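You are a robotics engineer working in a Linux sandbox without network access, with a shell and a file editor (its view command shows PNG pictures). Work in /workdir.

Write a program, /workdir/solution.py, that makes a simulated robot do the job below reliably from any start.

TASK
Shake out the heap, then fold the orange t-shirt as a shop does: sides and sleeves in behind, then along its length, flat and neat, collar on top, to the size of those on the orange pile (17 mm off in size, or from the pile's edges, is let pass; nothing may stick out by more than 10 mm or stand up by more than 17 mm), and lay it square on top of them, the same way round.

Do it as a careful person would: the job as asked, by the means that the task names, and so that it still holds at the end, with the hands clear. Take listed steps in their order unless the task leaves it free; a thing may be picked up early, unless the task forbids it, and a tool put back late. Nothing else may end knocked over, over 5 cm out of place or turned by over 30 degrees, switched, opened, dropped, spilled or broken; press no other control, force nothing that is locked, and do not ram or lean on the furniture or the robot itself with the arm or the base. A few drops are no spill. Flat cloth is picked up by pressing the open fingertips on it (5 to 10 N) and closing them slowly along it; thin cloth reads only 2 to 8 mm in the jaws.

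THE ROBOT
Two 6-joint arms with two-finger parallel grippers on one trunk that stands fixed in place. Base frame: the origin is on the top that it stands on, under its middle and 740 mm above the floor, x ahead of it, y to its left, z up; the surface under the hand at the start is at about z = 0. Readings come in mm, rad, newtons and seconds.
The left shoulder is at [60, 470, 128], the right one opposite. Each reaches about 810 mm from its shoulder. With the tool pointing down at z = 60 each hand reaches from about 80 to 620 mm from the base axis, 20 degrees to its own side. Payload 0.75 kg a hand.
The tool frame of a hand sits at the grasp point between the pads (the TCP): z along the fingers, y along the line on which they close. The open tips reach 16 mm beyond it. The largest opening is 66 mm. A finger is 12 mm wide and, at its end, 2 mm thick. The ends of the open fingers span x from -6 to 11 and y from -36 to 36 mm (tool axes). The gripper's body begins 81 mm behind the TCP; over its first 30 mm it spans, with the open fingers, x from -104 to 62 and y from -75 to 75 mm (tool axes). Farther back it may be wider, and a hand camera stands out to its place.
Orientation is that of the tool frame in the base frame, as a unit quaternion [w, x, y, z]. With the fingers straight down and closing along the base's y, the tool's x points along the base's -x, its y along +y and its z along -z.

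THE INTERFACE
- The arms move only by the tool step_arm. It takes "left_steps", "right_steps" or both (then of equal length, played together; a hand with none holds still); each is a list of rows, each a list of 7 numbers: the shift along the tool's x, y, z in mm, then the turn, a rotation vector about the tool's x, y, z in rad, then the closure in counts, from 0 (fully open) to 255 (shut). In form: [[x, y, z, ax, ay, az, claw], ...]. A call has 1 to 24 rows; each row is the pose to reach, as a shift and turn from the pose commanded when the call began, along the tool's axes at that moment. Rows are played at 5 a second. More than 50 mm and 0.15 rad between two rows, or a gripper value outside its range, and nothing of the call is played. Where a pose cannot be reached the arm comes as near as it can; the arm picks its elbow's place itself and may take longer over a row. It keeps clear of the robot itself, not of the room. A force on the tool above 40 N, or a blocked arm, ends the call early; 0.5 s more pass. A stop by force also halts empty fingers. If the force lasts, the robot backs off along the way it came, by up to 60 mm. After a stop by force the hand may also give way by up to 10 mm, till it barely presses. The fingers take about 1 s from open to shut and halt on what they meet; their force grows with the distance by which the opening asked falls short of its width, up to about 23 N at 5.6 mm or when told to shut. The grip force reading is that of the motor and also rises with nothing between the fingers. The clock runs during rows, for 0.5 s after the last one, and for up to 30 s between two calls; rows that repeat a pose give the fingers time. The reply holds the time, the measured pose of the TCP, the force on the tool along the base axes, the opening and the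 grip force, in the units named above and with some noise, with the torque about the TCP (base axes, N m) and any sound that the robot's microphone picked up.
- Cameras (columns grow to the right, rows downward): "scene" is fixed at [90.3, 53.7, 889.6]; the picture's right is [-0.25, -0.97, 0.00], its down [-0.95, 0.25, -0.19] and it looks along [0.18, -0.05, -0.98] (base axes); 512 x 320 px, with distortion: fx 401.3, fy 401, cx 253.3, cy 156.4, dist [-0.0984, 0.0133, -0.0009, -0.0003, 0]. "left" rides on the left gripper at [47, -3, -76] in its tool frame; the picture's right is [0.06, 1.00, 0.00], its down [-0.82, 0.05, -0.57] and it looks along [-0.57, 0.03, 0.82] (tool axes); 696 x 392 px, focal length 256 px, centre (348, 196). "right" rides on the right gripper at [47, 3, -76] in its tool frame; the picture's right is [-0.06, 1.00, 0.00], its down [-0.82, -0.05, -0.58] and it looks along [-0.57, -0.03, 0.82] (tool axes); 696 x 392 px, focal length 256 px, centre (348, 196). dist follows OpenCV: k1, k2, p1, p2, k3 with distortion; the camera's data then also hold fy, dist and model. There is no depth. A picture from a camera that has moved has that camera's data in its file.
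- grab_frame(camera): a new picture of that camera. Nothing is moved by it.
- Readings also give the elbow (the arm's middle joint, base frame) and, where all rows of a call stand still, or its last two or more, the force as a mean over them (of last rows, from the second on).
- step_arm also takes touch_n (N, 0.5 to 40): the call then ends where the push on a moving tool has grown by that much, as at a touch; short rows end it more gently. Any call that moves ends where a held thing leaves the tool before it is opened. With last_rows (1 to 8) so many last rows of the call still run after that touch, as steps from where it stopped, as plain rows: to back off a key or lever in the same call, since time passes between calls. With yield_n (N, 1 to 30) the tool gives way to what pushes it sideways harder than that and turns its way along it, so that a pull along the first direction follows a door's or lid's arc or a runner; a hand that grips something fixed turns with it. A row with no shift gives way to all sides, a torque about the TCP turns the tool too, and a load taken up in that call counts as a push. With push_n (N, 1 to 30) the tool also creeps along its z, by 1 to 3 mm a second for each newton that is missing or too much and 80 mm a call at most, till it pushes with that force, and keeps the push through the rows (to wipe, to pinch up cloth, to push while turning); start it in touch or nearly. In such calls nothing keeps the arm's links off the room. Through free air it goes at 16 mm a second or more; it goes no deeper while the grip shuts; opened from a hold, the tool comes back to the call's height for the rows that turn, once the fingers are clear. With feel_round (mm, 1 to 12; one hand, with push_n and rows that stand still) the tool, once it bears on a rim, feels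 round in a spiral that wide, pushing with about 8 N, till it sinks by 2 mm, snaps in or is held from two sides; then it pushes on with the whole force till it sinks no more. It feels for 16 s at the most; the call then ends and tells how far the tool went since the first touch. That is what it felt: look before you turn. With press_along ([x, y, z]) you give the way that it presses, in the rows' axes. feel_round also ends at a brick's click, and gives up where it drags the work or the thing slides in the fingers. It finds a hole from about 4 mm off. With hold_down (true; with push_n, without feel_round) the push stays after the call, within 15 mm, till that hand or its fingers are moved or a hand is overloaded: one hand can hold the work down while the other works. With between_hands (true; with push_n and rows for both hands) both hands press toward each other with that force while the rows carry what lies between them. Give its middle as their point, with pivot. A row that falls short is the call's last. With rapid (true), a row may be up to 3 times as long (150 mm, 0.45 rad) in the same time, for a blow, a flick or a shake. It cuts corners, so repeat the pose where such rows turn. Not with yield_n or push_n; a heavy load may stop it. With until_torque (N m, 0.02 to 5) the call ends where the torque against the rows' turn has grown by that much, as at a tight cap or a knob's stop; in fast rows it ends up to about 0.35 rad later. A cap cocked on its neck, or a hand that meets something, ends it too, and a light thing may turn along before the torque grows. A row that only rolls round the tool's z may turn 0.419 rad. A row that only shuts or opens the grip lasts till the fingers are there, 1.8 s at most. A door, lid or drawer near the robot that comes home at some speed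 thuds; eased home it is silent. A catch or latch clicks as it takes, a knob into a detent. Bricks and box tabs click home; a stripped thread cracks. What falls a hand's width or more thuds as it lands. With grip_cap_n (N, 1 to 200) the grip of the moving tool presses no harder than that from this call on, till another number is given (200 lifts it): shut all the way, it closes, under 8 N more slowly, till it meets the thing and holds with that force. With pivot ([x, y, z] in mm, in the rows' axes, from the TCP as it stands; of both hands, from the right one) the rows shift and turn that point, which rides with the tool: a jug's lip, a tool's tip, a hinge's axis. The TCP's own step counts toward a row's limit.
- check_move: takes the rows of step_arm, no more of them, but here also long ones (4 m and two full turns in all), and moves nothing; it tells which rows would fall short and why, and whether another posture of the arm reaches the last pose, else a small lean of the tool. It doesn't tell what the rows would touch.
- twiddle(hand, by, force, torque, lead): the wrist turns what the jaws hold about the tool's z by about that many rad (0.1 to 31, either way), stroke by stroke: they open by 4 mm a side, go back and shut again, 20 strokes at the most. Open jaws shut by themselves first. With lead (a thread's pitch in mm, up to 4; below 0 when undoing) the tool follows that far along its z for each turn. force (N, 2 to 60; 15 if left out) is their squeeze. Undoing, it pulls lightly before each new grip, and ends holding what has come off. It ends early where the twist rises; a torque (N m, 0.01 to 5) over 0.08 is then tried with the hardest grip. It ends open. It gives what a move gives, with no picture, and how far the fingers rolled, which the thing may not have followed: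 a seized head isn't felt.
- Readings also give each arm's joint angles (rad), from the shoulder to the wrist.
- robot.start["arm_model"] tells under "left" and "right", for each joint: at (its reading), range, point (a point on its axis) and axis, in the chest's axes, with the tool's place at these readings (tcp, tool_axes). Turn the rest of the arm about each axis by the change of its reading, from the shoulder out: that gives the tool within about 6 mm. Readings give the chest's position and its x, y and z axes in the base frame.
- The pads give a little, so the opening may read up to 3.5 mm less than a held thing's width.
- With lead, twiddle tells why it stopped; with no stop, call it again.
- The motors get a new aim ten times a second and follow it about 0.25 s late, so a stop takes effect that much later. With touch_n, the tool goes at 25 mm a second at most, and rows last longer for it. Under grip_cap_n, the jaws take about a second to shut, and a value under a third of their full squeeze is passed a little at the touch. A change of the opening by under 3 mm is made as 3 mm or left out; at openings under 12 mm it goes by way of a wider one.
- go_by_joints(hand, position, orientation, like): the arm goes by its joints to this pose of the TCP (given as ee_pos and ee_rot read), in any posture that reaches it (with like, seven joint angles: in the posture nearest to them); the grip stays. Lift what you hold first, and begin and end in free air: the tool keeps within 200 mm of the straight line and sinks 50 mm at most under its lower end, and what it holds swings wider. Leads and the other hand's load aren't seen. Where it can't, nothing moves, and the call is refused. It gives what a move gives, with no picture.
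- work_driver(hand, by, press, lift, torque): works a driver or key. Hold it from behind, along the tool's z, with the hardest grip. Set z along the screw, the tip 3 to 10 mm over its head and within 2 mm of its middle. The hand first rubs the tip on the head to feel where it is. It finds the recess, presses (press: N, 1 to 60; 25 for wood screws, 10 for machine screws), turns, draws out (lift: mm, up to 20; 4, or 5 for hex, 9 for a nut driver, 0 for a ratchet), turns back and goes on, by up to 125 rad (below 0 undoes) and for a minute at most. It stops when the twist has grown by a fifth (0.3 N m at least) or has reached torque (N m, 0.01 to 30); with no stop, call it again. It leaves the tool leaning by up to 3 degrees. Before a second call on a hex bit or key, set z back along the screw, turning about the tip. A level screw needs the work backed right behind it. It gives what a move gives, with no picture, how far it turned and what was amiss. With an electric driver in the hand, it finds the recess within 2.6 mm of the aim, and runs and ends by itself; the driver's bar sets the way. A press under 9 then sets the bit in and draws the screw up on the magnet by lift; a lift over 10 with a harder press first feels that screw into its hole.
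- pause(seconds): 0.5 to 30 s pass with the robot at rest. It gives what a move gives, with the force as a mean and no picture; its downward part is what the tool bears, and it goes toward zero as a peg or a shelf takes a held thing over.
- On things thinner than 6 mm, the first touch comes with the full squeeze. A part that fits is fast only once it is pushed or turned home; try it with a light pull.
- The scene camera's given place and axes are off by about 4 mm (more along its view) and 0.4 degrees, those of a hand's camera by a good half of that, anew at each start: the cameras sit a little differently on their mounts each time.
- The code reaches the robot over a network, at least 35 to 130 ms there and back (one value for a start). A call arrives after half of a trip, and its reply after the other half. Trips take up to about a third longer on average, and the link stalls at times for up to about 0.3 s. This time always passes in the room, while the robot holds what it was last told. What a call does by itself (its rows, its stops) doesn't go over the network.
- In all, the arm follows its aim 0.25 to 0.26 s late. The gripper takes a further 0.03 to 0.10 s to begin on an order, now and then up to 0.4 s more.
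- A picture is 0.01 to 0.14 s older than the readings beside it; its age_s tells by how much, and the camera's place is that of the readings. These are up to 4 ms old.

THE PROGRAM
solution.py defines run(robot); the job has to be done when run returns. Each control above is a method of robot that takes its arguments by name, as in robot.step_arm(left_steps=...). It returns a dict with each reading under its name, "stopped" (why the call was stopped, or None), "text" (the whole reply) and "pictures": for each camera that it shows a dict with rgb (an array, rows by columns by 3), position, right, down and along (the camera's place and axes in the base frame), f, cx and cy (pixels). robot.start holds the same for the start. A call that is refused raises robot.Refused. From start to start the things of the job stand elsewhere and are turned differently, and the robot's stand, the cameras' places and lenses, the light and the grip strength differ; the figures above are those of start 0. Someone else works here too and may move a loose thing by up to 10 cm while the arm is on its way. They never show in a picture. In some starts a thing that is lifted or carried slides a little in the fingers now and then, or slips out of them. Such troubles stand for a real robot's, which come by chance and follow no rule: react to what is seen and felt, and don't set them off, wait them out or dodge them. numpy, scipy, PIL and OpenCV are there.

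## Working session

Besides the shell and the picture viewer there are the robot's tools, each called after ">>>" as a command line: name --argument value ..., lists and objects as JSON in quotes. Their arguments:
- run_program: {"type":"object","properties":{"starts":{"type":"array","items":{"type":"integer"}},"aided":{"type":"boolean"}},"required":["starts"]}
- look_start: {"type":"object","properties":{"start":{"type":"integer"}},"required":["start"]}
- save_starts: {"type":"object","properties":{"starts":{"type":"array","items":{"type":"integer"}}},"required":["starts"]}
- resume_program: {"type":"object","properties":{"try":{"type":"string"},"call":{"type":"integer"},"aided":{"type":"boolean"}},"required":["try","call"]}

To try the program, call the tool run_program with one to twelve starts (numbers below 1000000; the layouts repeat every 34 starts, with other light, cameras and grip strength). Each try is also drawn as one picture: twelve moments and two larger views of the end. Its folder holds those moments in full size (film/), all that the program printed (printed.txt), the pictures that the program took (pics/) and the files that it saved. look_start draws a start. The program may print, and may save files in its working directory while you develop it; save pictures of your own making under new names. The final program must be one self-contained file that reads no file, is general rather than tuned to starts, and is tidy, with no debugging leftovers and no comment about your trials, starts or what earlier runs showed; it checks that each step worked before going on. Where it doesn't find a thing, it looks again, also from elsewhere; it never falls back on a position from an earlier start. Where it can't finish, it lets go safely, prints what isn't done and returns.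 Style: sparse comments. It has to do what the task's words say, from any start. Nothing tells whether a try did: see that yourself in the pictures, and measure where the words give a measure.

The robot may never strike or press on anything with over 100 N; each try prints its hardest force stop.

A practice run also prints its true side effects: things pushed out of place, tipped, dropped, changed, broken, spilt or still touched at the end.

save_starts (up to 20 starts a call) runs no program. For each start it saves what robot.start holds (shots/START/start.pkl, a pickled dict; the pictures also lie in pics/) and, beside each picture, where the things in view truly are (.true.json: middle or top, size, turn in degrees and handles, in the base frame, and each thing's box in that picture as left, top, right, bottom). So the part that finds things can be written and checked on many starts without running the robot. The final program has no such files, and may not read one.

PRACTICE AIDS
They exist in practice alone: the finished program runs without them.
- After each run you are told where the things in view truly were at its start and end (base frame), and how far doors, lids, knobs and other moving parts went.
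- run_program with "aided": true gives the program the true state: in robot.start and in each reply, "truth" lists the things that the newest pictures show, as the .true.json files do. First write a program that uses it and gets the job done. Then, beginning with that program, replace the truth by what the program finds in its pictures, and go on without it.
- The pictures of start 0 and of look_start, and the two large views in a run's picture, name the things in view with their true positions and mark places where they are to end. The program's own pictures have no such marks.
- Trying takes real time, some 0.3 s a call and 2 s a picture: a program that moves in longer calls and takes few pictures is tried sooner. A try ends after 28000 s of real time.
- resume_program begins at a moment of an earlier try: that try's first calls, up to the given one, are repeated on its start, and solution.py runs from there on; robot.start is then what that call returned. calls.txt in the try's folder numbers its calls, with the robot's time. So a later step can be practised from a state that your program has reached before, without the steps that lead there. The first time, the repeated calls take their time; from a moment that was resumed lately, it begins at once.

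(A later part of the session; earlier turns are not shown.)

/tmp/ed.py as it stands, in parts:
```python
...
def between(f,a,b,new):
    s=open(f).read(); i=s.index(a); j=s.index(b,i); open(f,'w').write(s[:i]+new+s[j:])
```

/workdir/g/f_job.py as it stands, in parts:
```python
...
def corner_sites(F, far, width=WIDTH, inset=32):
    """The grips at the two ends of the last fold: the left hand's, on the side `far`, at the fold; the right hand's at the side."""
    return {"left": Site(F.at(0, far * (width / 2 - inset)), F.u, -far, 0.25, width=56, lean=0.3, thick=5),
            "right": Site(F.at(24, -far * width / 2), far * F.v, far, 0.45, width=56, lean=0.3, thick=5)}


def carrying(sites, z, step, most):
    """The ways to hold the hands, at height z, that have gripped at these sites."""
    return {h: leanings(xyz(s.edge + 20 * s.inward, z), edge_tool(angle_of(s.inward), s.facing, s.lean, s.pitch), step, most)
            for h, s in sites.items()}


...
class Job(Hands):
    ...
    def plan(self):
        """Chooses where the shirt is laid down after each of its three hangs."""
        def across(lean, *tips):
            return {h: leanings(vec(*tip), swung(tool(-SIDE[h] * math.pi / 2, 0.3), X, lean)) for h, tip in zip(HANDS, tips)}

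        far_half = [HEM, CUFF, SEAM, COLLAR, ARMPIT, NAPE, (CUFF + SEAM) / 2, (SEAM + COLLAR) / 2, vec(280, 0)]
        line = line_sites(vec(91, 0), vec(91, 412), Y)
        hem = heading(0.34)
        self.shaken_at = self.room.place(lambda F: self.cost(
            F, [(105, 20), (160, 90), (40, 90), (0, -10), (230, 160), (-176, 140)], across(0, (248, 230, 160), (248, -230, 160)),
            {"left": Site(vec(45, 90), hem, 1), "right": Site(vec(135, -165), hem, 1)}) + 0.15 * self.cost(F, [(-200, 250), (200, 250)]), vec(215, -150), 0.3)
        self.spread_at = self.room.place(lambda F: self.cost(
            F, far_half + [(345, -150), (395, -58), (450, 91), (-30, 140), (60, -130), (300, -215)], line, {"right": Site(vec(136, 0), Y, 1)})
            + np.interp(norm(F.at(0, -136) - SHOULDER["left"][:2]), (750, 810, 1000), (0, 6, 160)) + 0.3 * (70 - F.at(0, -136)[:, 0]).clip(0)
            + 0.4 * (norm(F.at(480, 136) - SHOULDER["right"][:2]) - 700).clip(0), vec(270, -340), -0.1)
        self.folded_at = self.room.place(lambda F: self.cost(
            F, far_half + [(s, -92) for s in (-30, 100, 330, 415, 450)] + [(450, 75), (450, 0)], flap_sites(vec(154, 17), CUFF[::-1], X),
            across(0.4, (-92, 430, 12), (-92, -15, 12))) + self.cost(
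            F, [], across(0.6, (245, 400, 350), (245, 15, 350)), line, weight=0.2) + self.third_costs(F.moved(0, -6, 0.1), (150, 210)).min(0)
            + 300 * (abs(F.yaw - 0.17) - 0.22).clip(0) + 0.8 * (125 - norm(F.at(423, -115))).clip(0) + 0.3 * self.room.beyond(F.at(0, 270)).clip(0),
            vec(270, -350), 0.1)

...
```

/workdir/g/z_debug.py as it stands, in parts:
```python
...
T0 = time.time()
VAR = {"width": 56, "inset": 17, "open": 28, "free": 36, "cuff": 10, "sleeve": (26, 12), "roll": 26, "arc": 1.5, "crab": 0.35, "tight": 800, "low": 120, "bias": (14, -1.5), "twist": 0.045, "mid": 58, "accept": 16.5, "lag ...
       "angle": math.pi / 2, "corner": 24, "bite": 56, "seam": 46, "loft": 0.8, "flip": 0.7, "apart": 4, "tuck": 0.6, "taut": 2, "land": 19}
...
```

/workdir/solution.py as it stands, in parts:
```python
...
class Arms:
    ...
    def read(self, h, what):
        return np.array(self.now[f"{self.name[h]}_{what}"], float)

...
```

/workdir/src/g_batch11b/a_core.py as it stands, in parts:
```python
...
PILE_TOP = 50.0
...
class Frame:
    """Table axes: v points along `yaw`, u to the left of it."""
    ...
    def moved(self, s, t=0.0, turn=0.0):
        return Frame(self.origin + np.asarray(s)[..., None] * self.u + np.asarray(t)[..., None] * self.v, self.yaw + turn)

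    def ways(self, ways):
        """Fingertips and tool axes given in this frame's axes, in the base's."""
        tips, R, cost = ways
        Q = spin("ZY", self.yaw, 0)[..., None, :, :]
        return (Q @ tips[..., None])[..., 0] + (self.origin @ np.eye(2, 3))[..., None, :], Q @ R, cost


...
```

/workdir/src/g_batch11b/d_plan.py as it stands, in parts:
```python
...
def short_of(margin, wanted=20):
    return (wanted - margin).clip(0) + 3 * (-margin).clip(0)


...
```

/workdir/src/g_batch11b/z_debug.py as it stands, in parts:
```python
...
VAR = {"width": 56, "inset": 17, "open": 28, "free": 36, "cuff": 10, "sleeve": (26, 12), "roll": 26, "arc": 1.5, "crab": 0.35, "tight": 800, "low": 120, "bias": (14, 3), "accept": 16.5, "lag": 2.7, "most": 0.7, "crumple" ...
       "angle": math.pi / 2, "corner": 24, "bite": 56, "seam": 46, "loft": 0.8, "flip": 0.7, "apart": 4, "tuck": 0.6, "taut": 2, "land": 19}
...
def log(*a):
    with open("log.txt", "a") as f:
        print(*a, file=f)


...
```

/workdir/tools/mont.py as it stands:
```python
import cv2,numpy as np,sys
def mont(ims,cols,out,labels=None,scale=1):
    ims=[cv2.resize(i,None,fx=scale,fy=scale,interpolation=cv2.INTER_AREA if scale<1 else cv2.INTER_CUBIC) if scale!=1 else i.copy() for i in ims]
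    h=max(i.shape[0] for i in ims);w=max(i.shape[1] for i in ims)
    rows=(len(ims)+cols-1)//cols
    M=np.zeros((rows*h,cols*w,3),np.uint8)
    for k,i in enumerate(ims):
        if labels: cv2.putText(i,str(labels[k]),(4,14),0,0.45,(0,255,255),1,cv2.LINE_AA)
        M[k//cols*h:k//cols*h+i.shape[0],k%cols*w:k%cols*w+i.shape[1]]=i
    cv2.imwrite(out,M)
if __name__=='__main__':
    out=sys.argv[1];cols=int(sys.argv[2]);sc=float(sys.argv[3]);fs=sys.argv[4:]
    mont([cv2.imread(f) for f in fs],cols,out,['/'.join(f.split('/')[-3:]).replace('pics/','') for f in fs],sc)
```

```bash
cd /workdir && sed -i 's/0.3 \* (70 - F.at(0, -136)\[:, 0\])/0.5 * (52 - F.at(0, -136)[:, 0])/' g/f_job.py && OMP_NUM_THREADS=1 python3 /tmp/pl2.py "" 7 15 22 32 24 25 | cut -c1-140; OMP_NUM_THREADS=1 python3 tools/fake3.py 24 25 7 22 | cut -c1-220; for n in 24 25 7 22; do echo "--- $n"; grep -n "TIGHT\|strain\|TROUBLE\|==\|last stop" /tmp/fk/$n/log.txt | cut -c1-130 | awk '{printf "%s | ", $0} END {print ""}' | cut -c1-2600; done
```

```text
7 pile [315. 154.] 3.02 lim 504 False spread [ 170. -390.] -0.37 Lreach 818 nearsh-board 12 40 108 fold [ 334. -418.] 0.23  [ 183. -250.] 0.
15 pile [252. 191.] 3.44 lim 514 False spread [ 234. -358.] -0.10 Lreach 823 nearsh-board -14 31 108 fold [ 334. -400.] 0.16  [ 215. -168.] 
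22 pile [331. 136.] 2.91 lim 554 False spread [ 188. -390.] -0.43 Lreach 810 nearsh-board -3 20 102 fold [ 338. -432.] 0.23  [ 183. -250.] 0
32 pile [351. 156.] 2.71 lim 558 False spread [ 202. -390.] -0.37 Lreach 817 nearsh-board 18 10 90 fold [ 352. -418.] 0.23  [ 183. -214.] 0.
24 pile [-96. 222.] -0.31 lim 496 True spread [ 184. -304.] -0.24 Lreach 750 nearsh-board 203 319 414 fold [ 238. -300.] 0.10  [ 79. -150.] 
25 pile [-85. 200.] -0.00 lim 532 True spread [ 256. -340.] -0.10 Lreach 806 nearsh-board 190 306 397 fold [ 252. -300.] 0.10  [ 115. -150.]
24 t=272 cpu=16.6 lim 496 pile [ -96. -222.] [  79. -150.] 0.24 c13 [ 184. -304.] -0.24 c19 [ 238. -300.] 0.1 c169 ['drag 150 cost 72', 'last stop 120.0 0.33 58 0.12', 'tow run 200 lead 60 axle 160.0 via [0 0] cost 41 st
25 t=269 cpu=16.8 lim 532 pile [ -85. -200.] [  97. -150.] 0.3 c9 [ 256. -340.] -0.1 c11 [ 252. -300.] 0.1 c124 ['drag 150 cost 73', 'last stop 50.0 0.5 58 0.01', 'tow run 200 lead 140 axle 160.0 via [120   0] cost 58 st
      towing: right -16 row 1 [[-118.0, 55.0, 76.0]]
      towing: right -16 row 0 [[-128.0, 55.0, 74.0]]
      towed: right -16 row 1 [[-138.0, 55.0, 67.0]]
      towed: right -12 row 0 [[-138.0, 55.0, 88.0]]
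      landed: right -21 row 1 [[-137.0, 46.0, 92.0]]
      landed: right -26 row 2 [[-136.0, 16.0, 192.0]]
      landed: right -5 row 0 [[-93.0, 17.0, 194.0]]
7 t=256 cpu=15.2 lim 504 pile [315. 154.] [ 183. -250.] 0.3 c13 [ 170. -390.] -0.37 c38 [ 334. -418.] 0.23 c107 ['drag 230 cost 51', 'last stop 0.0 0.66 32 0.0', 'tow run 50 lead 140 axle 160.0 via [-60   0] cost 108 str
22 t=257 cpu=14.8 lim 554 pile [331. 136.] [ 183. -250.] 0.3 c14 [ 188. -390.] -0.36 c44 [ 338. -432.] 0.23 c113 ['drag 230 cost 61', 'last stop 0.0 0.66 32 0.0', 'tow run 50 lead 140 axle 160.0 via [   0 -120] cost 112 
--- 24
3:    strain 1 | 12:== heap 4 | 13:    strain 0 | 24:== heap 5 | 25:    strain 1 | 71:== dropped 6 | 73:    strain 2 | 90:== flat 7 | 94:    strain 0 | 111:== flat 8 | 116:    strain 0 | 133:== flat 9 | 138:    strain 34 | 144:    TIGHT left 2 row 0 [[426.0, -1.0, 25.0]] | 149:== flap 10 | 153:== strip 11 | 156:    strain 7 | 167:== dragged 12 | 170:== rolling 13 | 172:== rolled 14 | 175:== folded 15 | 180:== stack 16 | 183:last stop 120.0 0.33 58 0.12 | 184:tow run 200 lead 60 axle 160.0 via [0 0] cost 41 strain 0 askew 0.0 radius 33 | 185:    strain 1 | 196:== towed 17 | 198:    TIGHT right -3 row 22 [[15.0, 50.0, 79.0]] | 199:== towed 18 | 201:== towing 19 | 204:== towing 20 | 206:    strain 16 | 208:== towing 21 | 211:== towed 22 | 214:== landed 23 | 216:    TIGHT right 2 row 2 [[-105.0, 88.0, 97.0]] | 217:    TIGHT gap 1 row 4 [[-52.0, 215.0, 79.0], [-112.0, 69.0, 103.0]] | 222:== towing 24 | 227:== alone 25 | 231:== laid 26 | 232:    strain 1 | 236:== end 27 | 
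--- 25
3:    strain 2 | 12:== heap 4 | 13:    strain 0 | 24:== heap 5 | 25:    strain 0 | 71:== dropped 6 | 73:    strain 0 | 90:== flat 7 | 94:    strain 0 | 111:== flat 8 | 116:    strain 0 | 133:== flat 9 | 138:    strain 14 | 148:== flap 10 | 152:== strip 11 | 155:    strain 7 | 165:== dragged 12 | 168:== rolling 13 | 170:== rolled 14 | 173:== folded 15 | 178:== stack 16 | 181:last stop 50.0 0.5 58 0.01 | 182:tow run 200 lead 140 axle 160.0 via [120   0] cost 58 strain 5 askew 0.0 radius 45 | 183:    strain 1 | 194:== towed 17 | 197:== towed 18 | 199:== towing 19 | 202:== towing 20 | 205:    TIGHT right -16 row 1 [[-118.0, 55.0, 76.0]] | 206:== towing 21 | 209:    TIGHT right -16 row 0 [[-128.0, 55.0, 74.0]] | 210:== towed 22 | 212:    TIGHT right -16 row 1 [[-138.0, 55.0, 67.0]] | 214:    TIGHT right -12 row 0 [[-138.0, 55.0, 88.0]] | 215:== landed 23 | 217:    TIGHT right -21 row 1 [[-137.0, 46.0, 92.0]] | 219:    TIGHT right -26 row 2 [[-136.0, 16.0, 192.0]] | 222:    TIGHT right -5 row 0 [[-93.0, 17.0, 194.0]] | 223:== towing 24 | 228:== alone 25 | 232:== laid 26 | 233:    strain 2 | 237:== end 27 | 
--- 7
3:    TIGHT left -13 row 0 [[387.0, 478.0, 263.0]] | 4:    strain 7 | 13:== heap 4 | 14:    strain 0 | 25:== heap 5 | 26:    strain 0 | 72:== dropped 6 | 74:    strain 2 | 91:== flat 7 | 95:    strain 8 | 112:== flat 8 | 117:    strain 0 | 134:== flat 9 | 139:    strain 9 | 149:== flap 10 | 153:== strip 11 | 156:    strain 0 | 166:== dragged 12 | 169:== rolling 13 | 171:== rolled 14 | 174:== folded 15 | 178:== stack 16 | 181:last stop 0.0 0.66 32 0.0 | 182:tow run 50 lead 140 axle 160.0 via [-60   0] cost 108 strain 10 askew 0.0 radius 38 | 183:    strain 1 | 193:== towed 17 | 195:== towed 18 | 198:== towing 19 | 201:== towing 20 | 204:== towing 21 | 207:== towed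 22 | 210:== landed 23 | 216:== laid 24 | 217:    strain 7 | 221:== end 25 | 
--- 22
3:    TIGHT left -16 row 0 [[389.0, 476.0, 257.0]] | 4:    strain 7 | 13:== heap 4 | 14:    strain 1 | 25:== heap 5 | 26:    strain 0 | 72:== dropped 6 | 74:    strain 2 | 91:== flat 7 | 95:    strain 14 | 112:== flat 8 | 117:    strain 0 | 134:== flat 9 | 139:    strain 10 | 149:== flap 10 | 153:== strip 11 | 156:    strain 1 | 166:== dragged 12 | 169:== rolling 13 | 171:== rolled 14 | 174:== folded 15 | 178:== stack 16 | 181:last stop 0.0 0.66 32 0.0 | 182:tow run 50 lead 140 axle 160.0 via [   0 -120] cost 112 strain 10 askew 0.0 radius 35 | 183:    strain 1 | 193:== towed 17 | 195:== towed 18 | 198:== towing 19 | 201:== towing 20 | 204:== towing 21 | 207:== towed 22 | 210:== landed 23 | 216:== laid 24 | 217:    strain 7 | 221:== end 25 | 
```

```bash
cd /workdir && python3 - <<'E'
import sys; sys.path.insert(0,'tools')
from ed import *
f='g/f_job.py'
between(f,"        tips, R, _ = stops.ways(carrying(corner_sites(Frame((0, 0), 0), self.far), PILE_TOP + 22","        log(\"last stop\"",'''        ways = carrying(corner_sites(Frame((0, 0), 0), self.far), PILE_TOP + 22, 0.1, VAR["most"])["right"]
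        margin = np.minimum(*(self.room.margin("right", *stops.moved(0, -self.far * t).ways(ways)[:2]).max(-1) for t in (0, 14)))
        k = np.argmin(d + 1.5 * inset + 250 * abs(turn) + 600 * (turn - 0.18).clip(0) + 4 * short_of(margin, 6))
''')
E
OMP_NUM_THREADS=1 python3 tools/plans.py "" 6 20 21 24 25 27 28 30 8 23 2 33 4 18 19 1| cut -c1-200;  OMP_NUM_THREADS=1 python3 tools/fake3.py 24 25 | cut -c1-220
```

```text
6 [314. 333.] [ 306. -300.] 0.03 sh 242 st 217 drag 170 last stop 20.0 0.66 32 0.03 tow run 75 lead 60 axle 96.0 via [-240    0] cost 142 strain 29 askew 0.0 radius 67
20 [351. 309.] [ 338. -332.] 0.10 sh 232 st 215 drag 190 last stop 20.0 0.66 32 0.03 tow run 50 lead 140 axle 160.0 via [-240  -60] cost 106 strain 35 askew 0.0 radius 24
21 [309. 376.] [ 306. -300.] 0.03 sh 242 st 217 drag 170 last stop 100.0 0.5 58 0.02 tow run 25 lead 140 axle 160.0 via [-180  -60] cost 99 strain 33 askew 0.0 radius 23
24 [-96. 222.] [ 238. -300.] 0.10 sh 156 st 121 drag 150 last stop 120.0 0.33 58 0.12 tow run 125 lead 60 axle 160.0 via [ 60 -60] cost 39 strain 28 askew 0.0 radius 71
25 [-85. 200.] [ 252. -300.] 0.10 sh 167 st 134 drag 150 last stop 140.0 0.5 58 0.03 tow run 125 lead 140 axle 160.0 via [60 60] cost 60 strain 0 askew 0.0 radius 32
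27 [-70. 235.] [ 270. -300.] 0.10 sh 182 st 152 drag 150 last stop 40.0 0.5 58 0.01 tow run 75 lead 140 axle 160.0 via [120  60] cost 64 strain 10 askew 0.0 radius 136
28 [351. 392.] [ 306. -300.] 0.03 sh 242 st 217 drag 170 last stop 110.0 0.66 58 -0.05 tow run 125 lead 140 axle 96.0 via [-120 -120] cost 131 strain 28 askew 0.0 radius 66
30 [327. 384.] [ 306. -300.] 0.03 sh 242 st 217 drag 170 last stop 90.0 0.66 32 0.14 tow run 75 lead 140 axle 96.0 via [-180 -120] cost 134 strain 24 askew 0.0 radius 65
8 [-40. 235.] [ 270. -300.] 0.10 sh 182 st 152 drag 150 last stop 10.0 0.66 32 0.02 tow run 75 lead 140 axle 160.0 via [60  0] cost 60 strain 10 askew 0.0 radius 126
23 [-40. 250.] [ 270. -300.] 0.10 sh 182 st 152 drag 150 last stop 20.0 0.66 32 0.03 tow run 50 lead 140 axle 160.0 via [120   0] cost 61 strain 10 askew 0.0 radius 192
2 [ 20. 252.] [ 288. -318.] 0.10 sh 190 st 167 drag 170 last stop 0.0 0.66 32 0.0 tow run 25 lead 140 axle 160.0 via [120  60] cost 71 strain 20 askew 0.0 radius 152
33 [-23. 249.] [ 288. -300.] 0.10 sh 198 st 169 drag 150 last stop 0.0 0.66 32 0.0 tow run 50 lead 140 axle 160.0 via [ 120 -120] cost 56 strain 20 askew 0.0 radius 151
4 [ -7. 217.] [ 270. -300.] 0.10 sh 182 st 152 drag 150 last stop 0.0 0.66 32 0.0 tow run 200 lead 60 axle 160.0 via [   0 -120] cost 53 strain 2 askew 0.0 radius 47
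18 [ -3. 210.] [ 270. -300.] 0.10 sh 182 st 152 drag 150 last stop 0.0 0.66 32 0.0 tow run 75 lead 140 axle 160.0 via [  60 -180] cost 58 strain 10 askew 0.0 radius 114
19 [  6. 219.] [ 288. -300.] 0.10 sh 198 st 169 drag 150 last stop 0.0 0.66 32 0.0 tow run 75 lead 140 axle 160.0 via [  60 -180] cost 54 strain 10 askew 0.0 radius 79
1 [345. 298.] [ 338. -332.] 0.10 sh 232 st 215 drag 190 last stop 0.0 0.66 32 0.0 tow run 50 lead 140 axle 96.0 via [-240    0] cost 148 strain 27 askew 0.0 radius 69
24 t=271 cpu=14.7 lim 496 pile [ -96. -222.] [  79. -150.] 0.24 c13 [ 184. -304.] -0.24 c19 [ 238. -300.] 0.1 c169 ['drag 150 cost 72', 'last stop 140.0 0.33 58 0.14', 'tow run 200 lead 60 axle 160.0 via [0 0] cost 45 st
      towed: right -4 row 23 [[40.0, 32.0, 61.0]]
      towed: right -9 row 0 [[28.0, 37.0, 71.0]]
25 t=269 cpu=14.2 lim 532 pile [ -85. -200.] [  97. -150.] 0.3 c9 [ 256. -340.] -0.1 c11 [ 252. -300.] 0.1 c124 ['drag 150 cost 73', 'last stop 60.0 0.33 58 0.06', 'tow run 200 lead 140 axle 160.0 via [120   0] cost 56 s
      towing: right -12 row 1 [[-111.0, 59.0, 76.0]]
      towing: right -11 row 0 [[-129.0, 60.0, 73.0]]
      towed: right -11 row 0 [[-129.0, 60.0, 70.0]]
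      towed: right -11 row 0 [[-129.0, 60.0, 88.0]]
      landed: right -19 row 1 [[-129.0, 51.0, 92.0]]
      landed: right -15 row 0 [[-129.0, 21.0, 132.0]]
```

```bash
cd /workdir && sed -i 's/d + 1.5 \* inset + 250 \* abs(turn) + 600 \* (turn - 0.18).clip(0)/d + 2.5 * inset + 200 * abs(turn) + 1500 * (turn - 0.18).clip(0)/' g/f_job.py && OMP_NUM_THREADS=1 python3 tools/plans.py "" 21 24 25 27 28 30 | cut -c1-200; grep -h "TROUBLE\|^fit\|^line\|hem flaw\|^sleeve" runs/037_start{687,695,702,712}/log.txt | cut -c1-110 | head -70
```

```text
21 [309. 376.] [ 306. -300.] 0.03 sh 242 st 217 drag 170 last stop 110.0 0.66 32 0.17 tow run 75 lead 140 axle 160.0 via [-60 -60] cost 88 strain 20 askew 0.0 radius 35
24 [-96. 222.] [ 238. -300.] 0.10 sh 156 st 121 drag 150 last stop 120.0 0.33 58 0.12 tow run 125 lead 60 axle 160.0 via [ 60 -60] cost 39 strain 28 askew 0.0 radius 71
25 [-85. 200.] [ 252. -300.] 0.10 sh 167 st 134 drag 150 last stop 140.0 0.5 58 0.03 tow run 125 lead 140 axle 160.0 via [60 60] cost 60 strain 0 askew 0.0 radius 32
27 [-70. 235.] [ 270. -300.] 0.10 sh 182 st 152 drag 150 last stop 50.0 0.66 32 0.08 tow run 200 lead 140 axle 160.0 via [180 120] cost 54 strain 10 askew 0.0 radius 44
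28 [351. 392.] [ 306. -300.] 0.03 sh 242 st 217 drag 170 last stop 110.0 0.66 32 0.17 tow run 25 lead 140 axle 160.0 via [-240    0] cost 95 strain 30 askew 0.0 radius 25
30 [327. 384.] [ 306. -300.] 0.03 sh 242 st 217 drag 170 last stop 90.0 0.66 32 0.14 tow run 75 lead 140 axle 96.0 via [-180 -120] cost 134 strain 24 askew 0.0 radius 65
hem flaw 14
fit 0.73 [ 162. -415.] -0.44 area 129
line [[12.0, 89.0], [409.0, 92.0], [431.0, 52.0]] length 397
fit 0.63 [ 327. -453.] 0.2 area 100
sleeve 232
line [[38.0, 64.0], [416.0, 82.0], [438.0, 42.0]] length 378
fit 0.67 [ 395. -417.] 0.7 area 97
sleeve 238
line [[0.0, 92.0], [401.0, 114.0], [429.0, 76.0]] length 402
fit 0.71 [ 298. -440.] 0.51 area 78
sleeve 218
line [[2.0, 92.0], [402.0, 112.0], [422.0, 70.0]] length 401
fit 0.68 [ 324. -427.] 0.6 area 71
sleeve 169
line [[-0.0, 88.0], [398.0, 112.0], [432.0, 81.0]] length 399
fit 0.56 [ 309. -453.] 0.46 area 80
sleeve 220
line [[5.0, 87.0], [398.0, 100.0], [436.0, 73.0]] length 393
fit 0.65 [ 294. -419.] 0.6 area 67
sleeve 221
TROUBLE the shirt does not come to lie flat and face down
hem flaw 16
fit 0.75 [ 180. -398.] -0.25 area 128
line [[10.0, 89.0], [406.0, 76.0], [428.0, 34.0]] length 396
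fit 0.67 [ 256. -418.] 0.02 area 100
sleeve 231
line [[7.0, 72.0], [397.0, 69.0], [412.0, 26.0]] length 389
fit 0.62 [ 361. -428.] 0.7 area 96
sleeve 241
line [[8.0, 92.0], [401.0, 109.0], [424.0, 70.0]] length 394
fit 0.38 [ 284. -388.] 0.34 area 66
TROUBLE the shirt does not lie spread out
hem flaw 23
hem flaw 32
hem flaw 18
fit 0.68 [ 196. -434.] -0.4 area 128
line [[18.0, 85.0], [407.0, 98.0], [428.0, 57.0]] length 389
fit 0.54 [ 296. -396.] 0.05 area 98
TROUBLE the shirt does not lie spread out
hem flaw 99
hem flaw 8
fit 0.78 [ 186. -423.] -0.47 area 130
line [[1.0, 91.0], [407.0, 77.0], [428.0, 36.0]] length 406
fit 0.83 [ 301. -393.] 0.13 area 108
sleeve 234
line [[1.0, 88.0], [405.0, 76.0], [417.0, 33.0]] length 405
hem flaw 13
fit 0.77 [ 189. -403.] -0.28 area 132
line [[3.0, 91.0], [404.0, 77.0], [423.0, 35.0]] length 401
fit 0.68 [ 296. -445.] 0.12 area 102
sleeve 230
line [[2.0, 63.0], [408.0, 67.0], [424.0, 24.0]] length 406
fit 0.53 [ 380. -434.] 0.81 area 97
TROUBLE the shirt does not lie spread out
hem flaw 15
fit 0.35 [ 203. -378.] -0.39 area 63
TROUBLE the shirt does not lie spread out
hem flaw 99
```

```bash
cd /workdir && sed -i 's/"cap": 290/"cap": 230/' g/z_debug.py && python3 tools/build.py && python3 -c "import ast;ast.parse(open('solution.py').read())" && rm -rf src/g_batch12 && cp -r g src/g_batch12 && OMP_NUM_THREADS=1 python3 tools/fake3.py 15 32 | cut -c1-200
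```

```text
15 t=256 cpu=14.9 lim 514 pile [252. 191.] [ 215. -168.] 0.17 c7 [ 234. -358.] -0.1 c16 [ 334. -400.] 0.16 c87 ['drag 250 cost 51', 'last stop 0.0 0.66 32 0.0', 'tow run 50 lead 140 axle 160.0 via [  
32 t=263 cpu=14.7 lim 558 pile [351. 156.] [ 183. -214.] 0.3 c13 [ 202. -390.] -0.37 c41 [ 352. -418.] 0.23 c97 ['drag 230 cost 60', 'last stop 0.0 0.66 32 0.0', 'tow run 25 lead 140 axle 160.0 via [-
```

>>> run_program --starts '[721,729,736,746,738,739,716,717,745,735,726,732]' --aided true

```text
start 721: the program ran to its end; ended at 243 s after 134 calls; force stops 5, the hardest at 61 N; side effects: none; picture: runs/038_start721/film.png
truly, at the start (base frame, mm): orange t-shirt middle [65.0, -168.0, 32.0], its own corners (two of the hem, then the upper outer ends) [[143.0, -151.0, 1.0], [72.0, -170.0, 1.0], [0.0, -77.0, 1.0], [131.0, -235.0, 1.0]], the middle of its top edge [-22.0, -158.0, 5.0], 21% lying open; folded orange t-shirt middle [315.0, 154.0, 39.0], turned 83.0 degrees; folded orange t-shirt middle [305.0, 157.0, 18.0], turned 81.0 degrees; shirt board middle [317.0, 149.0, 4.0], turned 82.0 degrees
truly, at the end (base frame, mm): orange t-shirt middle [248.0, -211.0, 10.0], its own corners (two of the hem, then the upper outer ends) [[248.0, -447.0, 2.0], [304.0, -398.0, 2.0], [228.0, -147.0, 27.0], [373.0, -160.0, 8.0]], the middle of its top edge [176.0, -4.0, 14.0], 52% lying open; folded orange t-shirt middle [315.0, 154.0, 39.0], turned 83.0 degrees; folded orange t-shirt middle [305.0, 157.0, 18.0], turned 81.0 degrees

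start 729: the program ran to its end; ended at 276 s after 166 calls; force stops 2, the hardest at 47 N; side effects: none; picture: runs/038_start729/film.png
truly, at the start (base frame, mm): orange t-shirt middle [56.0, -200.0, 32.0], its own corners (two of the hem, then the upper outer ends) [[135.0, -210.0, 1.0], [62.0, -204.0, 1.0], [27.0, -93.0, 1.0], [96.0, -286.0, 1.0]], the middle of its top edge [-22.0, -161.0, 5.0], 21% lying open; folded orange t-shirt middle [252.0, 191.0, 39.0], turned 107.0 degrees; folded orange t-shirt middle [242.0, 180.0, 18.0], turned 104.0 degrees; shirt board middle [256.0, 187.0, 4.0], turned 106.0 degrees
truly, at the end (base frame, mm): orange t-shirt middle [278.0, 188.0, 66.0], its own corners (two of the hem, then the upper outer ends) [[216.0, 137.0, 60.0], [202.0, 215.0, 55.0], [271.0, 122.0, 69.0], [281.0, 192.0, 55.0]], the middle of its top edge [165.0, 157.0, 51.0], 25% lying open; folded orange t-shirt middle [252.0, 192.0, 39.0], turned 107.0 degrees; folded orange t-shirt middle [243.0, 180.0, 18.0], turned 104.0 degrees; shirt board middle [256.0, 187.0, 4.0], turned 106.0 degrees

start 736: the program ran to its end; ended at 242 s after 135 calls; force stops 0; side effects: none; picture: runs/038_start736/film.png
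truly, at the start (base frame, mm): orange t-shirt middle [110.0, -161.0, 32.0], its own corners (two of the hem, then the upper outer ends) [[186.0, -184.0, 1.0], [115.0, -166.0, 1.0], [99.0, -50.0, 1.0], [135.0, -252.0, 1.0]], the middle of its top edge [39.0, -110.0, 5.0], 21% lying open; folded orange t-shirt middle [331.0, 136.0, 39.0], turned 77.0 degrees; folded orange t-shirt middle [322.0, 137.0, 18.0], turned 74.0 degrees; shirt board middle [333.0, 131.0, 4.0], turned 76.0 degrees
truly, at the end (base frame, mm): orange t-shirt middle [362.0, -118.0, 22.0], its own corners (two of the hem, then the upper outer ends) [[302.0, -270.0, 8.0], [417.0, -343.0, 11.0], [363.0, -71.0, 9.0], [348.0, -55.0, 54.0]], the middle of its top edge [274.0, 6.0, 5.0], 28% lying open
Trouble: the shirt is not folded neatly.

start 746: the program ran to its end; ended at 260 s after 153 calls; force stops 2, the hardest at 55 N; side effects: none; picture: runs/038_start746/film.png
truly, at the start (base frame, mm): orange t-shirt middle [81.0, -203.0, 32.0], its own corners (two of the hem, then the upper outer ends) [[161.0, -197.0, 1.0], [88.0, -206.0, 1.0], [29.0, -105.0, 1.0], [139.0, -279.0, 1.0]], the middle of its top edge [-4.0, -183.0, 5.0], 21% lying open; folded orange t-shirt middle [351.0, 156.0, 39.0], turned 65.0 degrees; folded orange t-shirt middle [342.0, 152.0, 18.0], turned 63.0 degrees; shirt board middle [352.0, 151.0, 4.0], turned 64.0 degrees
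truly, at the end (base frame, mm): orange t-shirt middle [361.0, 147.0, 62.0], its own corners (two of the hem, then the upper outer ends) [[291.0, 162.0, 58.0], [294.0, 221.0, 58.0], [338.0, 120.0, 72.0], [343.0, 165.0, 61.0]], the middle of its top edge [254.0, 191.0, 51.0], 29% lying open; folded orange t-shirt middle [352.0, 157.0, 39.0], turned 64.0 degrees; folded orange t-shirt middle [343.0, 152.0, 18.0], turned 63.0 degrees

start 738: the program ran to its end; ended at 94 s after 61 calls; force stops 2, the hardest at 45 N; side effects: none; picture: runs/038_start738/film.png
truly, at the start (base frame, mm): orange t-shirt middle [156.0, 54.0, 32.0], its own corners (two of the hem, then the upper outer ends) [[76.0, 49.0, 1.0], [149.0, 58.0, 1.0], [206.0, -45.0, 1.0], [100.0, 131.0, 1.0]], the middle of its top edge [240.0, 32.0, 5.0], 21% lying open
truly, at the end (base frame, mm): orange t-shirt middle [156.0, 54.0, 32.0], its own corners (two of the hem, then the upper outer ends) [[76.0, 49.0, 1.0], [149.0, 58.0, 1.0], [206.0, -45.0, 1.0], [100.0, 131.0, 1.0]], the middle of its top edge [240.0, 32.0, 5.0], 21% lying open
Trouble: the pile is not to be seen.
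Trouble: an arm did not get where it should.
Trouble: the pile is not to be seen.
Trouble: the pile is not to be seen.
Trouble: the pile is not to be seen.
Trouble: the pile is not to be seen.
Trouble: the pile is not to be seen.
Trouble: the pile is not to be seen.
Not done: the shirt does not lie neatly folded and square on the pile.

start 739: the program ran to its end; ended at 311 s after 192 calls; force stops 0; side effects: none; picture: runs/038_start739/film.png
truly, at the start (base frame, mm): orange t-shirt middle [206.0, 87.0, 32.0], its own corners (two of the hem, then the upper outer ends) [[129.0, 67.0, 1.0], [199.0, 88.0, 1.0], [274.0, -1.0, 1.0], [137.0, 152.0, 1.0]], the middle of its top edge [293.0, 81.0, 5.0], 21% lying open
truly, at the end (base frame, mm): orange t-shirt middle [329.0, 15.0, 18.0], its own corners (two of the hem, then the upper outer ends) [[454.0, 201.0, 2.0], [304.0, 218.0, 5.0], [175.0, -22.0, 18.0], [390.0, -71.0, 5.0]], the middle of its top edge [310.0, -106.0, 3.0], 41% lying open
Trouble: the shirt stands 26 mm out over the pile.

start 716: the program ran to its end; ended at 235 s after 136 calls; force stops 1, the hardest at 46 N; side effects: none; picture: runs/038_start716/film.png
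truly, at the start (base frame, mm): orange t-shirt middle [260.0, 128.0, 32.0], its own corners (two of the hem, then the upper outer ends) [[181.0, 114.0, 1.0], [252.0, 131.0, 1.0], [322.0, 36.0, 1.0], [195.0, 198.0, 1.0]], the middle of its top edge [346.0, 117.0, 5.0], 21% lying open; folded orange t-shirt middle [15.0, -248.0, 39.0], turned -92.0 degrees; folded orange t-shirt middle [25.0, -247.0, 18.0], turned -94.0 degrees; shirt board middle [12.0, -243.0, 4.0], turned -93.0 degrees
truly, at the end (base frame, mm): orange t-shirt middle [391.0, 28.0, 17.0], its own corners (two of the hem, then the upper outer ends) [[236.0, 28.0, 2.0], [351.0, -97.0, 2.0], [382.0, -11.0, 2.0], [449.0, 213.0, 6.0]], the middle of its top edge [430.0, 160.0, 37.0], 33% lying open
Trouble: the shirt slipped out of a hand.

start 717: the program ran to its end; ended at 273 s after 169 calls; force stops 0; side effects: none; picture: runs/038_start717/film.png
truly, at the start (base frame, mm): orange t-shirt middle [389.0, 28.0, 32.0], its own corners (two of the hem, then the upper outer ends) [[313.0, 4.0, 1.0], [382.0, 29.0, 1.0], [462.0, -57.0, 1.0], [317.0, 89.0, 1.0]], the middle of its top edge [477.0, 26.0, 5.0], 21% lying open; folded orange t-shirt middle [150.0, -202.0, 39.0], turned -83.0 degrees; folded orange t-shirt middle [162.0, -193.0, 18.0], turned -85.0 degrees; shirt board middle [147.0, -198.0, 4.0], turned -84.0 degrees
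truly, at the end (base frame, mm): orange t-shirt middle [436.0, 67.0, 21.0], its own corners (two of the hem, then the upper outer ends) [[377.0, 107.0, 2.0], [480.0, 273.0, 19.0], [512.0, 208.0, 13.0], [410.0, 48.0, 45.0]], the middle of its top edge [465.0, -6.0, 2.0], 28% lying open; folded orange t-shirt middle [150.0, -202.0, 39.0], turned -83.0 degrees; folded orange t-shirt middle [162.0, -193.0, 18.0], turned -85.0 degrees
Trouble: the shirt stands 24 mm out over the pile.

start 745: the program ran to its end; ended at 208 s after 133 calls; force stops 0; side effects: none; picture: runs/038_start745/film.png
truly, at the start (base frame, mm): orange t-shirt middle [377.0, 81.0, 32.0], its own corners (two of the hem, then the upper outer ends) [[298.0, 89.0, 1.0], [371.0, 85.0, 1.0], [410.0, -25.0, 1.0], [335.0, 166.0, 1.0]], the middle of its top edge [457.0, 44.0, 5.0], 21% lying open; folded orange t-shirt middle [199.0, -219.0, 39.0], turned -71.0 degrees; folded orange t-shirt middle [207.0, -209.0, 18.0], turned -74.0 degrees; shirt board middle [194.0, -215.0, 4.0], turned -72.0 degrees
truly, at the end (base frame, mm): orange t-shirt middle [182.0, -230.0, 62.0], its own corners (two of the hem, then the upper outer ends) [[256.0, -180.0, 56.0], [262.0, -241.0, 59.0], [233.0, -203.0, 55.0], [208.0, -263.0, 70.0]], the middle of its top edge [297.0, -198.0, 51.0], 28% lying open; folded orange t-shirt middle [198.0, -219.0, 39.0], turned -71.0 degrees; folded orange t-shirt middle [207.0, -209.0, 18.0], turned -74.0 degrees; shirt board middle [194.0, -215.0, 4.0], turned -72.0 degrees

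start 735: the program ran to its end; ended at 266 s after 168 calls; force stops 0; side effects: none; picture: runs/038_start735/film.png
truly, at the start (base frame, mm): orange t-shirt middle [126.0, 95.0, 32.0], its own corners (two of the hem, then the upper outer ends) [[205.0, 107.0, 1.0], [133.0, 92.0, 1.0], [66.0, 188.0, 1.0], [190.0, 24.0, 1.0]], the middle of its top edge [40.0, 108.0, 5.0], 21% lying open; folded orange t-shirt middle [309.0, 376.0, 39.0], turned 110.0 degrees; folded orange t-shirt middle [301.0, 367.0, 18.0], turned 108.0 degrees; shirt board middle [314.0, 373.0, 4.0], turned 109.0 degrees
truly, at the end (base frame, mm): orange t-shirt middle [316.0, 379.0, 63.0], its own corners (two of the hem, then the upper outer ends) [[248.0, 326.0, 60.0], [221.0, 385.0, 55.0], [313.0, 324.0, 71.0], [305.0, 411.0, 63.0]], the middle of its top edge [225.0, 303.0, 51.0], 27% lying open; folded orange t-shirt middle [310.0, 377.0, 39.0], turned 110.0 degrees; folded orange t-shirt middle [301.0, 367.0, 18.0], turned 108.0 degrees; shirt board middle [314.0, 373.0, 4.0], turned 109.0 degrees

start 726: the program ran to its end; ended at 259 s after 153 calls; force stops 0; side effects: none; picture: runs/038_start726/film.png
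truly, at the start (base frame, mm): orange t-shirt middle [171.0, -88.0, 32.0], its own corners (two of the hem, then the upper outer ends) [[251.0, -87.0, 1.0], [177.0, -92.0, 1.0], [126.0, 13.0, 1.0], [223.0, -168.0, 1.0]], the middle of its top edge [87.0, -62.0, 5.0], 21% lying open; folded orange t-shirt middle [321.0, 253.0, 39.0], turned 95.0 degrees; folded orange t-shirt middle [309.0, 246.0, 18.0], turned 93.0 degrees; shirt board middle [325.0, 249.0, 4.0], turned 94.0 degrees
truly, at the end (base frame, mm): orange t-shirt middle [333.0, 253.0, 61.0], its own corners (two of the hem, then the upper outer ends) [[272.0, 236.0, 58.0], [261.0, 282.0, 56.0], [291.0, 197.0, 69.0], [295.0, 257.0, 54.0]], the middle of its top edge [214.0, 238.0, 45.0], 30% lying open; folded orange t-shirt middle [332.0, 254.0, 39.0], turned 96.0 degrees; folded orange t-shirt middle [310.0, 246.0, 18.0], turned 93.0 degrees; shirt board middle [325.0, 249.0, 4.0], turned 94.0 degrees

start 732: the program ran to its end; ended at 214 s after 135 calls; force stops 0; side effects: none; picture: runs/038_start732/film.png
truly, at the start (base frame, mm): orange t-shirt middle [197.0, 24.0, 32.0], its own corners (two of the hem, then the upper outer ends) [[118.0, 13.0, 1.0], [190.0, 27.0, 1.0], [255.0, -70.0, 1.0], [135.0, 96.0, 1.0]], the middle of its top edge [283.0, 10.0, 5.0], 20% lying open; folded orange t-shirt middle [-3.0, -210.0, 39.0], turned -84.0 degrees; folded orange t-shirt middle [9.0, -201.0, 18.0], turned -86.0 degrees; shirt board middle [-6.0, -206.0, 4.0], turned -85.0 degrees
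truly, at the end (base frame, mm): orange t-shirt middle [-14.0, -214.0, 62.0], its own corners (two of the hem, then the upper outer ends) [[74.0, -172.0, 62.0], [61.0, -270.0, 56.0], [25.0, -213.0, 60.0], [16.0, -236.0, 73.0]], the middle of its top edge [92.0, -197.0, 51.0], 29% lying open
```

```bash
cd /workdir; python3 tools/fin.py '038_*' 2>&1 | cut -c1-220; for n in 721 729 736 746 739 716 717; do echo "--- $n"; grep -h "TROUBLE\|^fit\|^line\|hem flaw\|^sleeve\|^size\|^over\|^steer\|stopped\|force" runs/038_start$n/log.txt | cut -c1-130 ; done
```

```text
717 m l,c,r,f [ 20. -11.  -4.  14.] over [24. -8. -5. 14.] C [[86,-122],[-90,-91],[112,77],[-75,90]] neck [29. 94.] mid [ 10. -14.] top 89.0 pile moved [0. 0.] 0
726   l,c,r,f [  8.  10.   8. -11.] over [ 8. -4. 10.  3.] C [[88,-105],[-94,-96],[102,104],[-84,116]] neck [  4. 119.] mid [ 1. -1.] top 83.0 pile moved [ -0. -11.] 1
729   l,c,r,f [  7. -10.   1.   4.] over [  5. -12.   5.   9.] C [[85,-116],[-72,-98],[82,72],[-71,93]] neck [ 8. 93.] mid [ 11. -24.] top 109.0 pile moved [-1. -0.] 0
732 m l,c,r,f [ 8. -9. 12.  2.] over [ 10. -13.   4.  -2.] C [[91,-107],[-97,-104],[110,64],[-95,92]] neck [-1. 96.] mid [  3. -11.] top 88.0 pile moved [0. 0.] -1
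735   l,c,r,f [ 6. 11. 14.  1.] over [ 2.  5. 14.  3.] C [[63,-114],[-110,-80],[98,88],[-50,117]] neck [ 40. 105.] mid [ 0. -6.] top 87.0 pile moved [-1. -1.] 0
739 m l,c,r,f [18. 12. 11. -8.] over [26.  4.  7.  1.] C [[90,-92],[-83,-81],[115,91],[-102,100]] neck [ 17. 121.] mid [ 5. 10.] top 86.0 pile moved [  0. -10.] 1
745 m l,c,r,f [14. -8.  2. 15.] over [ 14. -14.  -4.  14.] C [[75,-120],[-89,-105],[106,71],[-76,100]] neck [ 12. 100.] mid [  5. -19.] top 87.0 pile moved [-0. -1.] 0
746   l,c,r,f [ 7. -0. -2.  0.] over [ 4. -2.  4.  4.] C [[87,-107],[-84,-104],[99,94],[-73,101]] neck [ 12. 103.] mid [  5. -12.] top 86.0 pile moved [-1. -0.] -1
--- 721
hem flaw 12
fit 0.74 [ 170. -402.] -0.37 area 130
line [[3.0, 86.0], [406.0, 101.0], [429.0, 61.0]] length 403
    ! stopped in row 3 (right hand): the force on the tool passed its limit at 56 N (the readings are from after the stop); the co
fit 0.69 [ 264. -430.] -0.03 area 101
sleeve 236
line [[1.0, 64.0], [403.0, 73.0], [419.0, 29.0]] length 402
    ! stopped in row 3 (right hand): the force on the tool passed its limit at 48 N (the readings are from after the stop); the co
fit 0.66 [ 373. -396.] 0.62 area 106
sleeve 261
line [[-3.0, 91.0], [398.0, 119.0], [429.0, 84.0]] length 402
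    ! stopped in row 3 (right hand): the force on the tool passed its limit at 55 N (the readings are from after the stop); the co
fit 0.7 [ 313. -427.] 0.43 area 80
sleeve 204
line [[0.0, 86.0], [413.0, 91.0], [434.0, 49.0]] length 413
    ! stopped in row 2 (right hand): the force on the tool passed its limit at 54 N (the readings are from after the stop); the co
fit 0.63 [ 325. -398.] 0.55 area 75
sleeve 188
line [[4.0, 83.0], [387.0, 105.0], [426.0, 82.0]] length 383
    ! stopped in row 2 (right hand): the force on the tool passed its limit at 61 N (the readings are from after the stop); the co
--- 729
hem flaw 17
fit 0.8 [ 158. -330.] -0.4 area 132
line [[-0.0, 91.0], [404.0, 67.0], [418.0, 24.0]] length 405
    ! stopped in row 3 (right hand): the force on the tool passed its limit at 47 N (the readings are from after the stop); the co
fit 0.87 [ 282. -413.] 0.16 area 104
sleeve 237
line [[3.0, 88.0], [408.0, 81.0], [427.0, 38.0]] length 405
    ! stopped in row 3 (right hand): the force on the tool passed its limit at 45 N (the readings are from after the stop); the co
fit 0.84 [ 289. -431.] 0.2 area 101
sleeve 229
size 428 172 stray 5 5 [ 290. -412.] 0.22
size 225 183 stray 6 3 [220. -14.] -3.05
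steer [73. 46.] front [-30.  -6.] tail -5 sag [0. 8.] fix [8. 6. 1.]
steer [42.  5.] front [-18.   2.] tail -1 sag [ 1. 20.] fix [10.  6. -1.]
steer [25. -0.] front [-9.  1.] tail 3 sag [-0.  6.] fix [ 7.  7. -0.]
over [  5. -12.   5.   9.]
--- 736
hem flaw 14
fit 0.84 [ 146. -383.] -0.59 area 138
line [[1.0, 91.0], [414.0, 78.0], [432.0, 36.0]] length 414
fit 0.84 [ 311. -444.] 0.22 area 103
sleeve 234
line [[1.0, 89.0], [408.0, 76.0], [426.0, 34.0]] length 407
fit 0.8 [ 335. -440.] 0.35 area 103
sleeve 221
size 426 159 stray 12 14 [ 318. -423.] 0.33
TROUBLE the shirt is not folded neatly
hem flaw 99
--- 746
    ! stopped in row 12 (right hand): the force on the tool passed its limit at 55 N (the readings are from after the stop); the c
hem flaw 14
    ! stopped in row 13 (right hand): the force on the tool passed its limit at 49 N (the readings are from after the stop); the c
fit 0.85 [ 181. -388.] -0.52 area 140
line [[1.0, 91.0], [416.0, 79.0], [436.0, 38.0]] length 416
fit 0.92 [ 355. -409.] 0.27 area 107
sleeve 232
line [[-1.0, 93.0], [416.0, 81.0], [435.0, 39.0]] length 417
fit 0.92 [ 366. -415.] 0.29 area 111
sleeve 237
size 434 181 stray 1 2 [ 368. -418.] 0.28
size 221 184 stray 4 3 [263.  -4.] -3.09
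steer [79. 26.] front [-21.  -1.] tail 24 sag [ 4. 11.] fix [ 3.  0. 10.]
steer [42. -0.] front [-5. -2.] tail 12 sag [ 4. 20.] fix [-1.  3. 16.]
steer [25. -0.] front [ 2. -1.] tail 4 sag [ 4. 25.] fix [-9.  5.  8.]
over [ 4. -2.  4.  4.]
--- 739
hem flaw 12
fit 0.82 [ 246. -345.] -0.12 area 130
line [[3.0, 89.0], [406.0, 76.0], [428.0, 38.0]] length 403
fit 0.92 [ 206. -268.] 0.04 area 103
sleeve 238
size 431 177 stray 2 3 [ 227. -264.] 0.14
size 221 188 stray 3 2 [164. 114.] -3.08
steer [152.  30.] front [-19.  -1.] tail 19 sag [ 2. 14.] fix [2. 1. 8.]
steer [102.  29.] front [-7.  5.] tail 6 sag [ 2. -2.] fix [-1. -2.  8.]
steer [77. 29.] front [-6. -1.] tail -3 sag [3. 2.] fix [-5.  1.  4.]
steer [13.  7.] front [3. 6.] tail 2 sag [ 4. -1.] fix [-14.  -3.   2.]
over [26.  4.  7.  1.]
TROUBLE the shirt stands 26 mm out over the pile
--- 716
hem flaw 11
    ! stopped in row 13 (left hand): the force on the tool passed its limit at 46 N (the readings are from after the stop); the co
fit 0.9 [ 259. -346.] -0.12 area 138
line [[0.0, 91.0], [411.0, 83.0], [431.0, 43.0]] length 411
fit 0.81 [ 270. -317.] 0.08 area 108
sleeve 240
size 435 178 stray 4 3 [ 287. -317.] 0.21
TROUBLE the shirt slipped out of a hand
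hem flaw 99
--- 717
hem flaw 9
fit 0.87 [ 226. -347.] -0.21 area 142
line [[1.0, 91.0], [416.0, 78.0], [437.0, 36.0]] length 415
fit 0.84 [ 389. -345.] 0.34 area 114
sleeve 238
size 438 182 stray 2 2 [ 405. -350.] 0.4
size 228 184 stray 4 1 [247.  43.] -2.9
steer [ 87. -25.] front [-29.  -6.] tail -15 sag [ 6. 23.] fix [ 7.  7. -4.]
steer [43.  0.] front [-7.  9.] tail 10 sag [4. 3.] fix [ 4.  0. -3.]
steer [25. -0.] front [-6. 10.] tail 4 sag [ 4. -2.] fix [ 0. -6. -2.]
over [24. -8. -5. 14.]
TROUBLE the shirt stands 24 mm out over the pile
```

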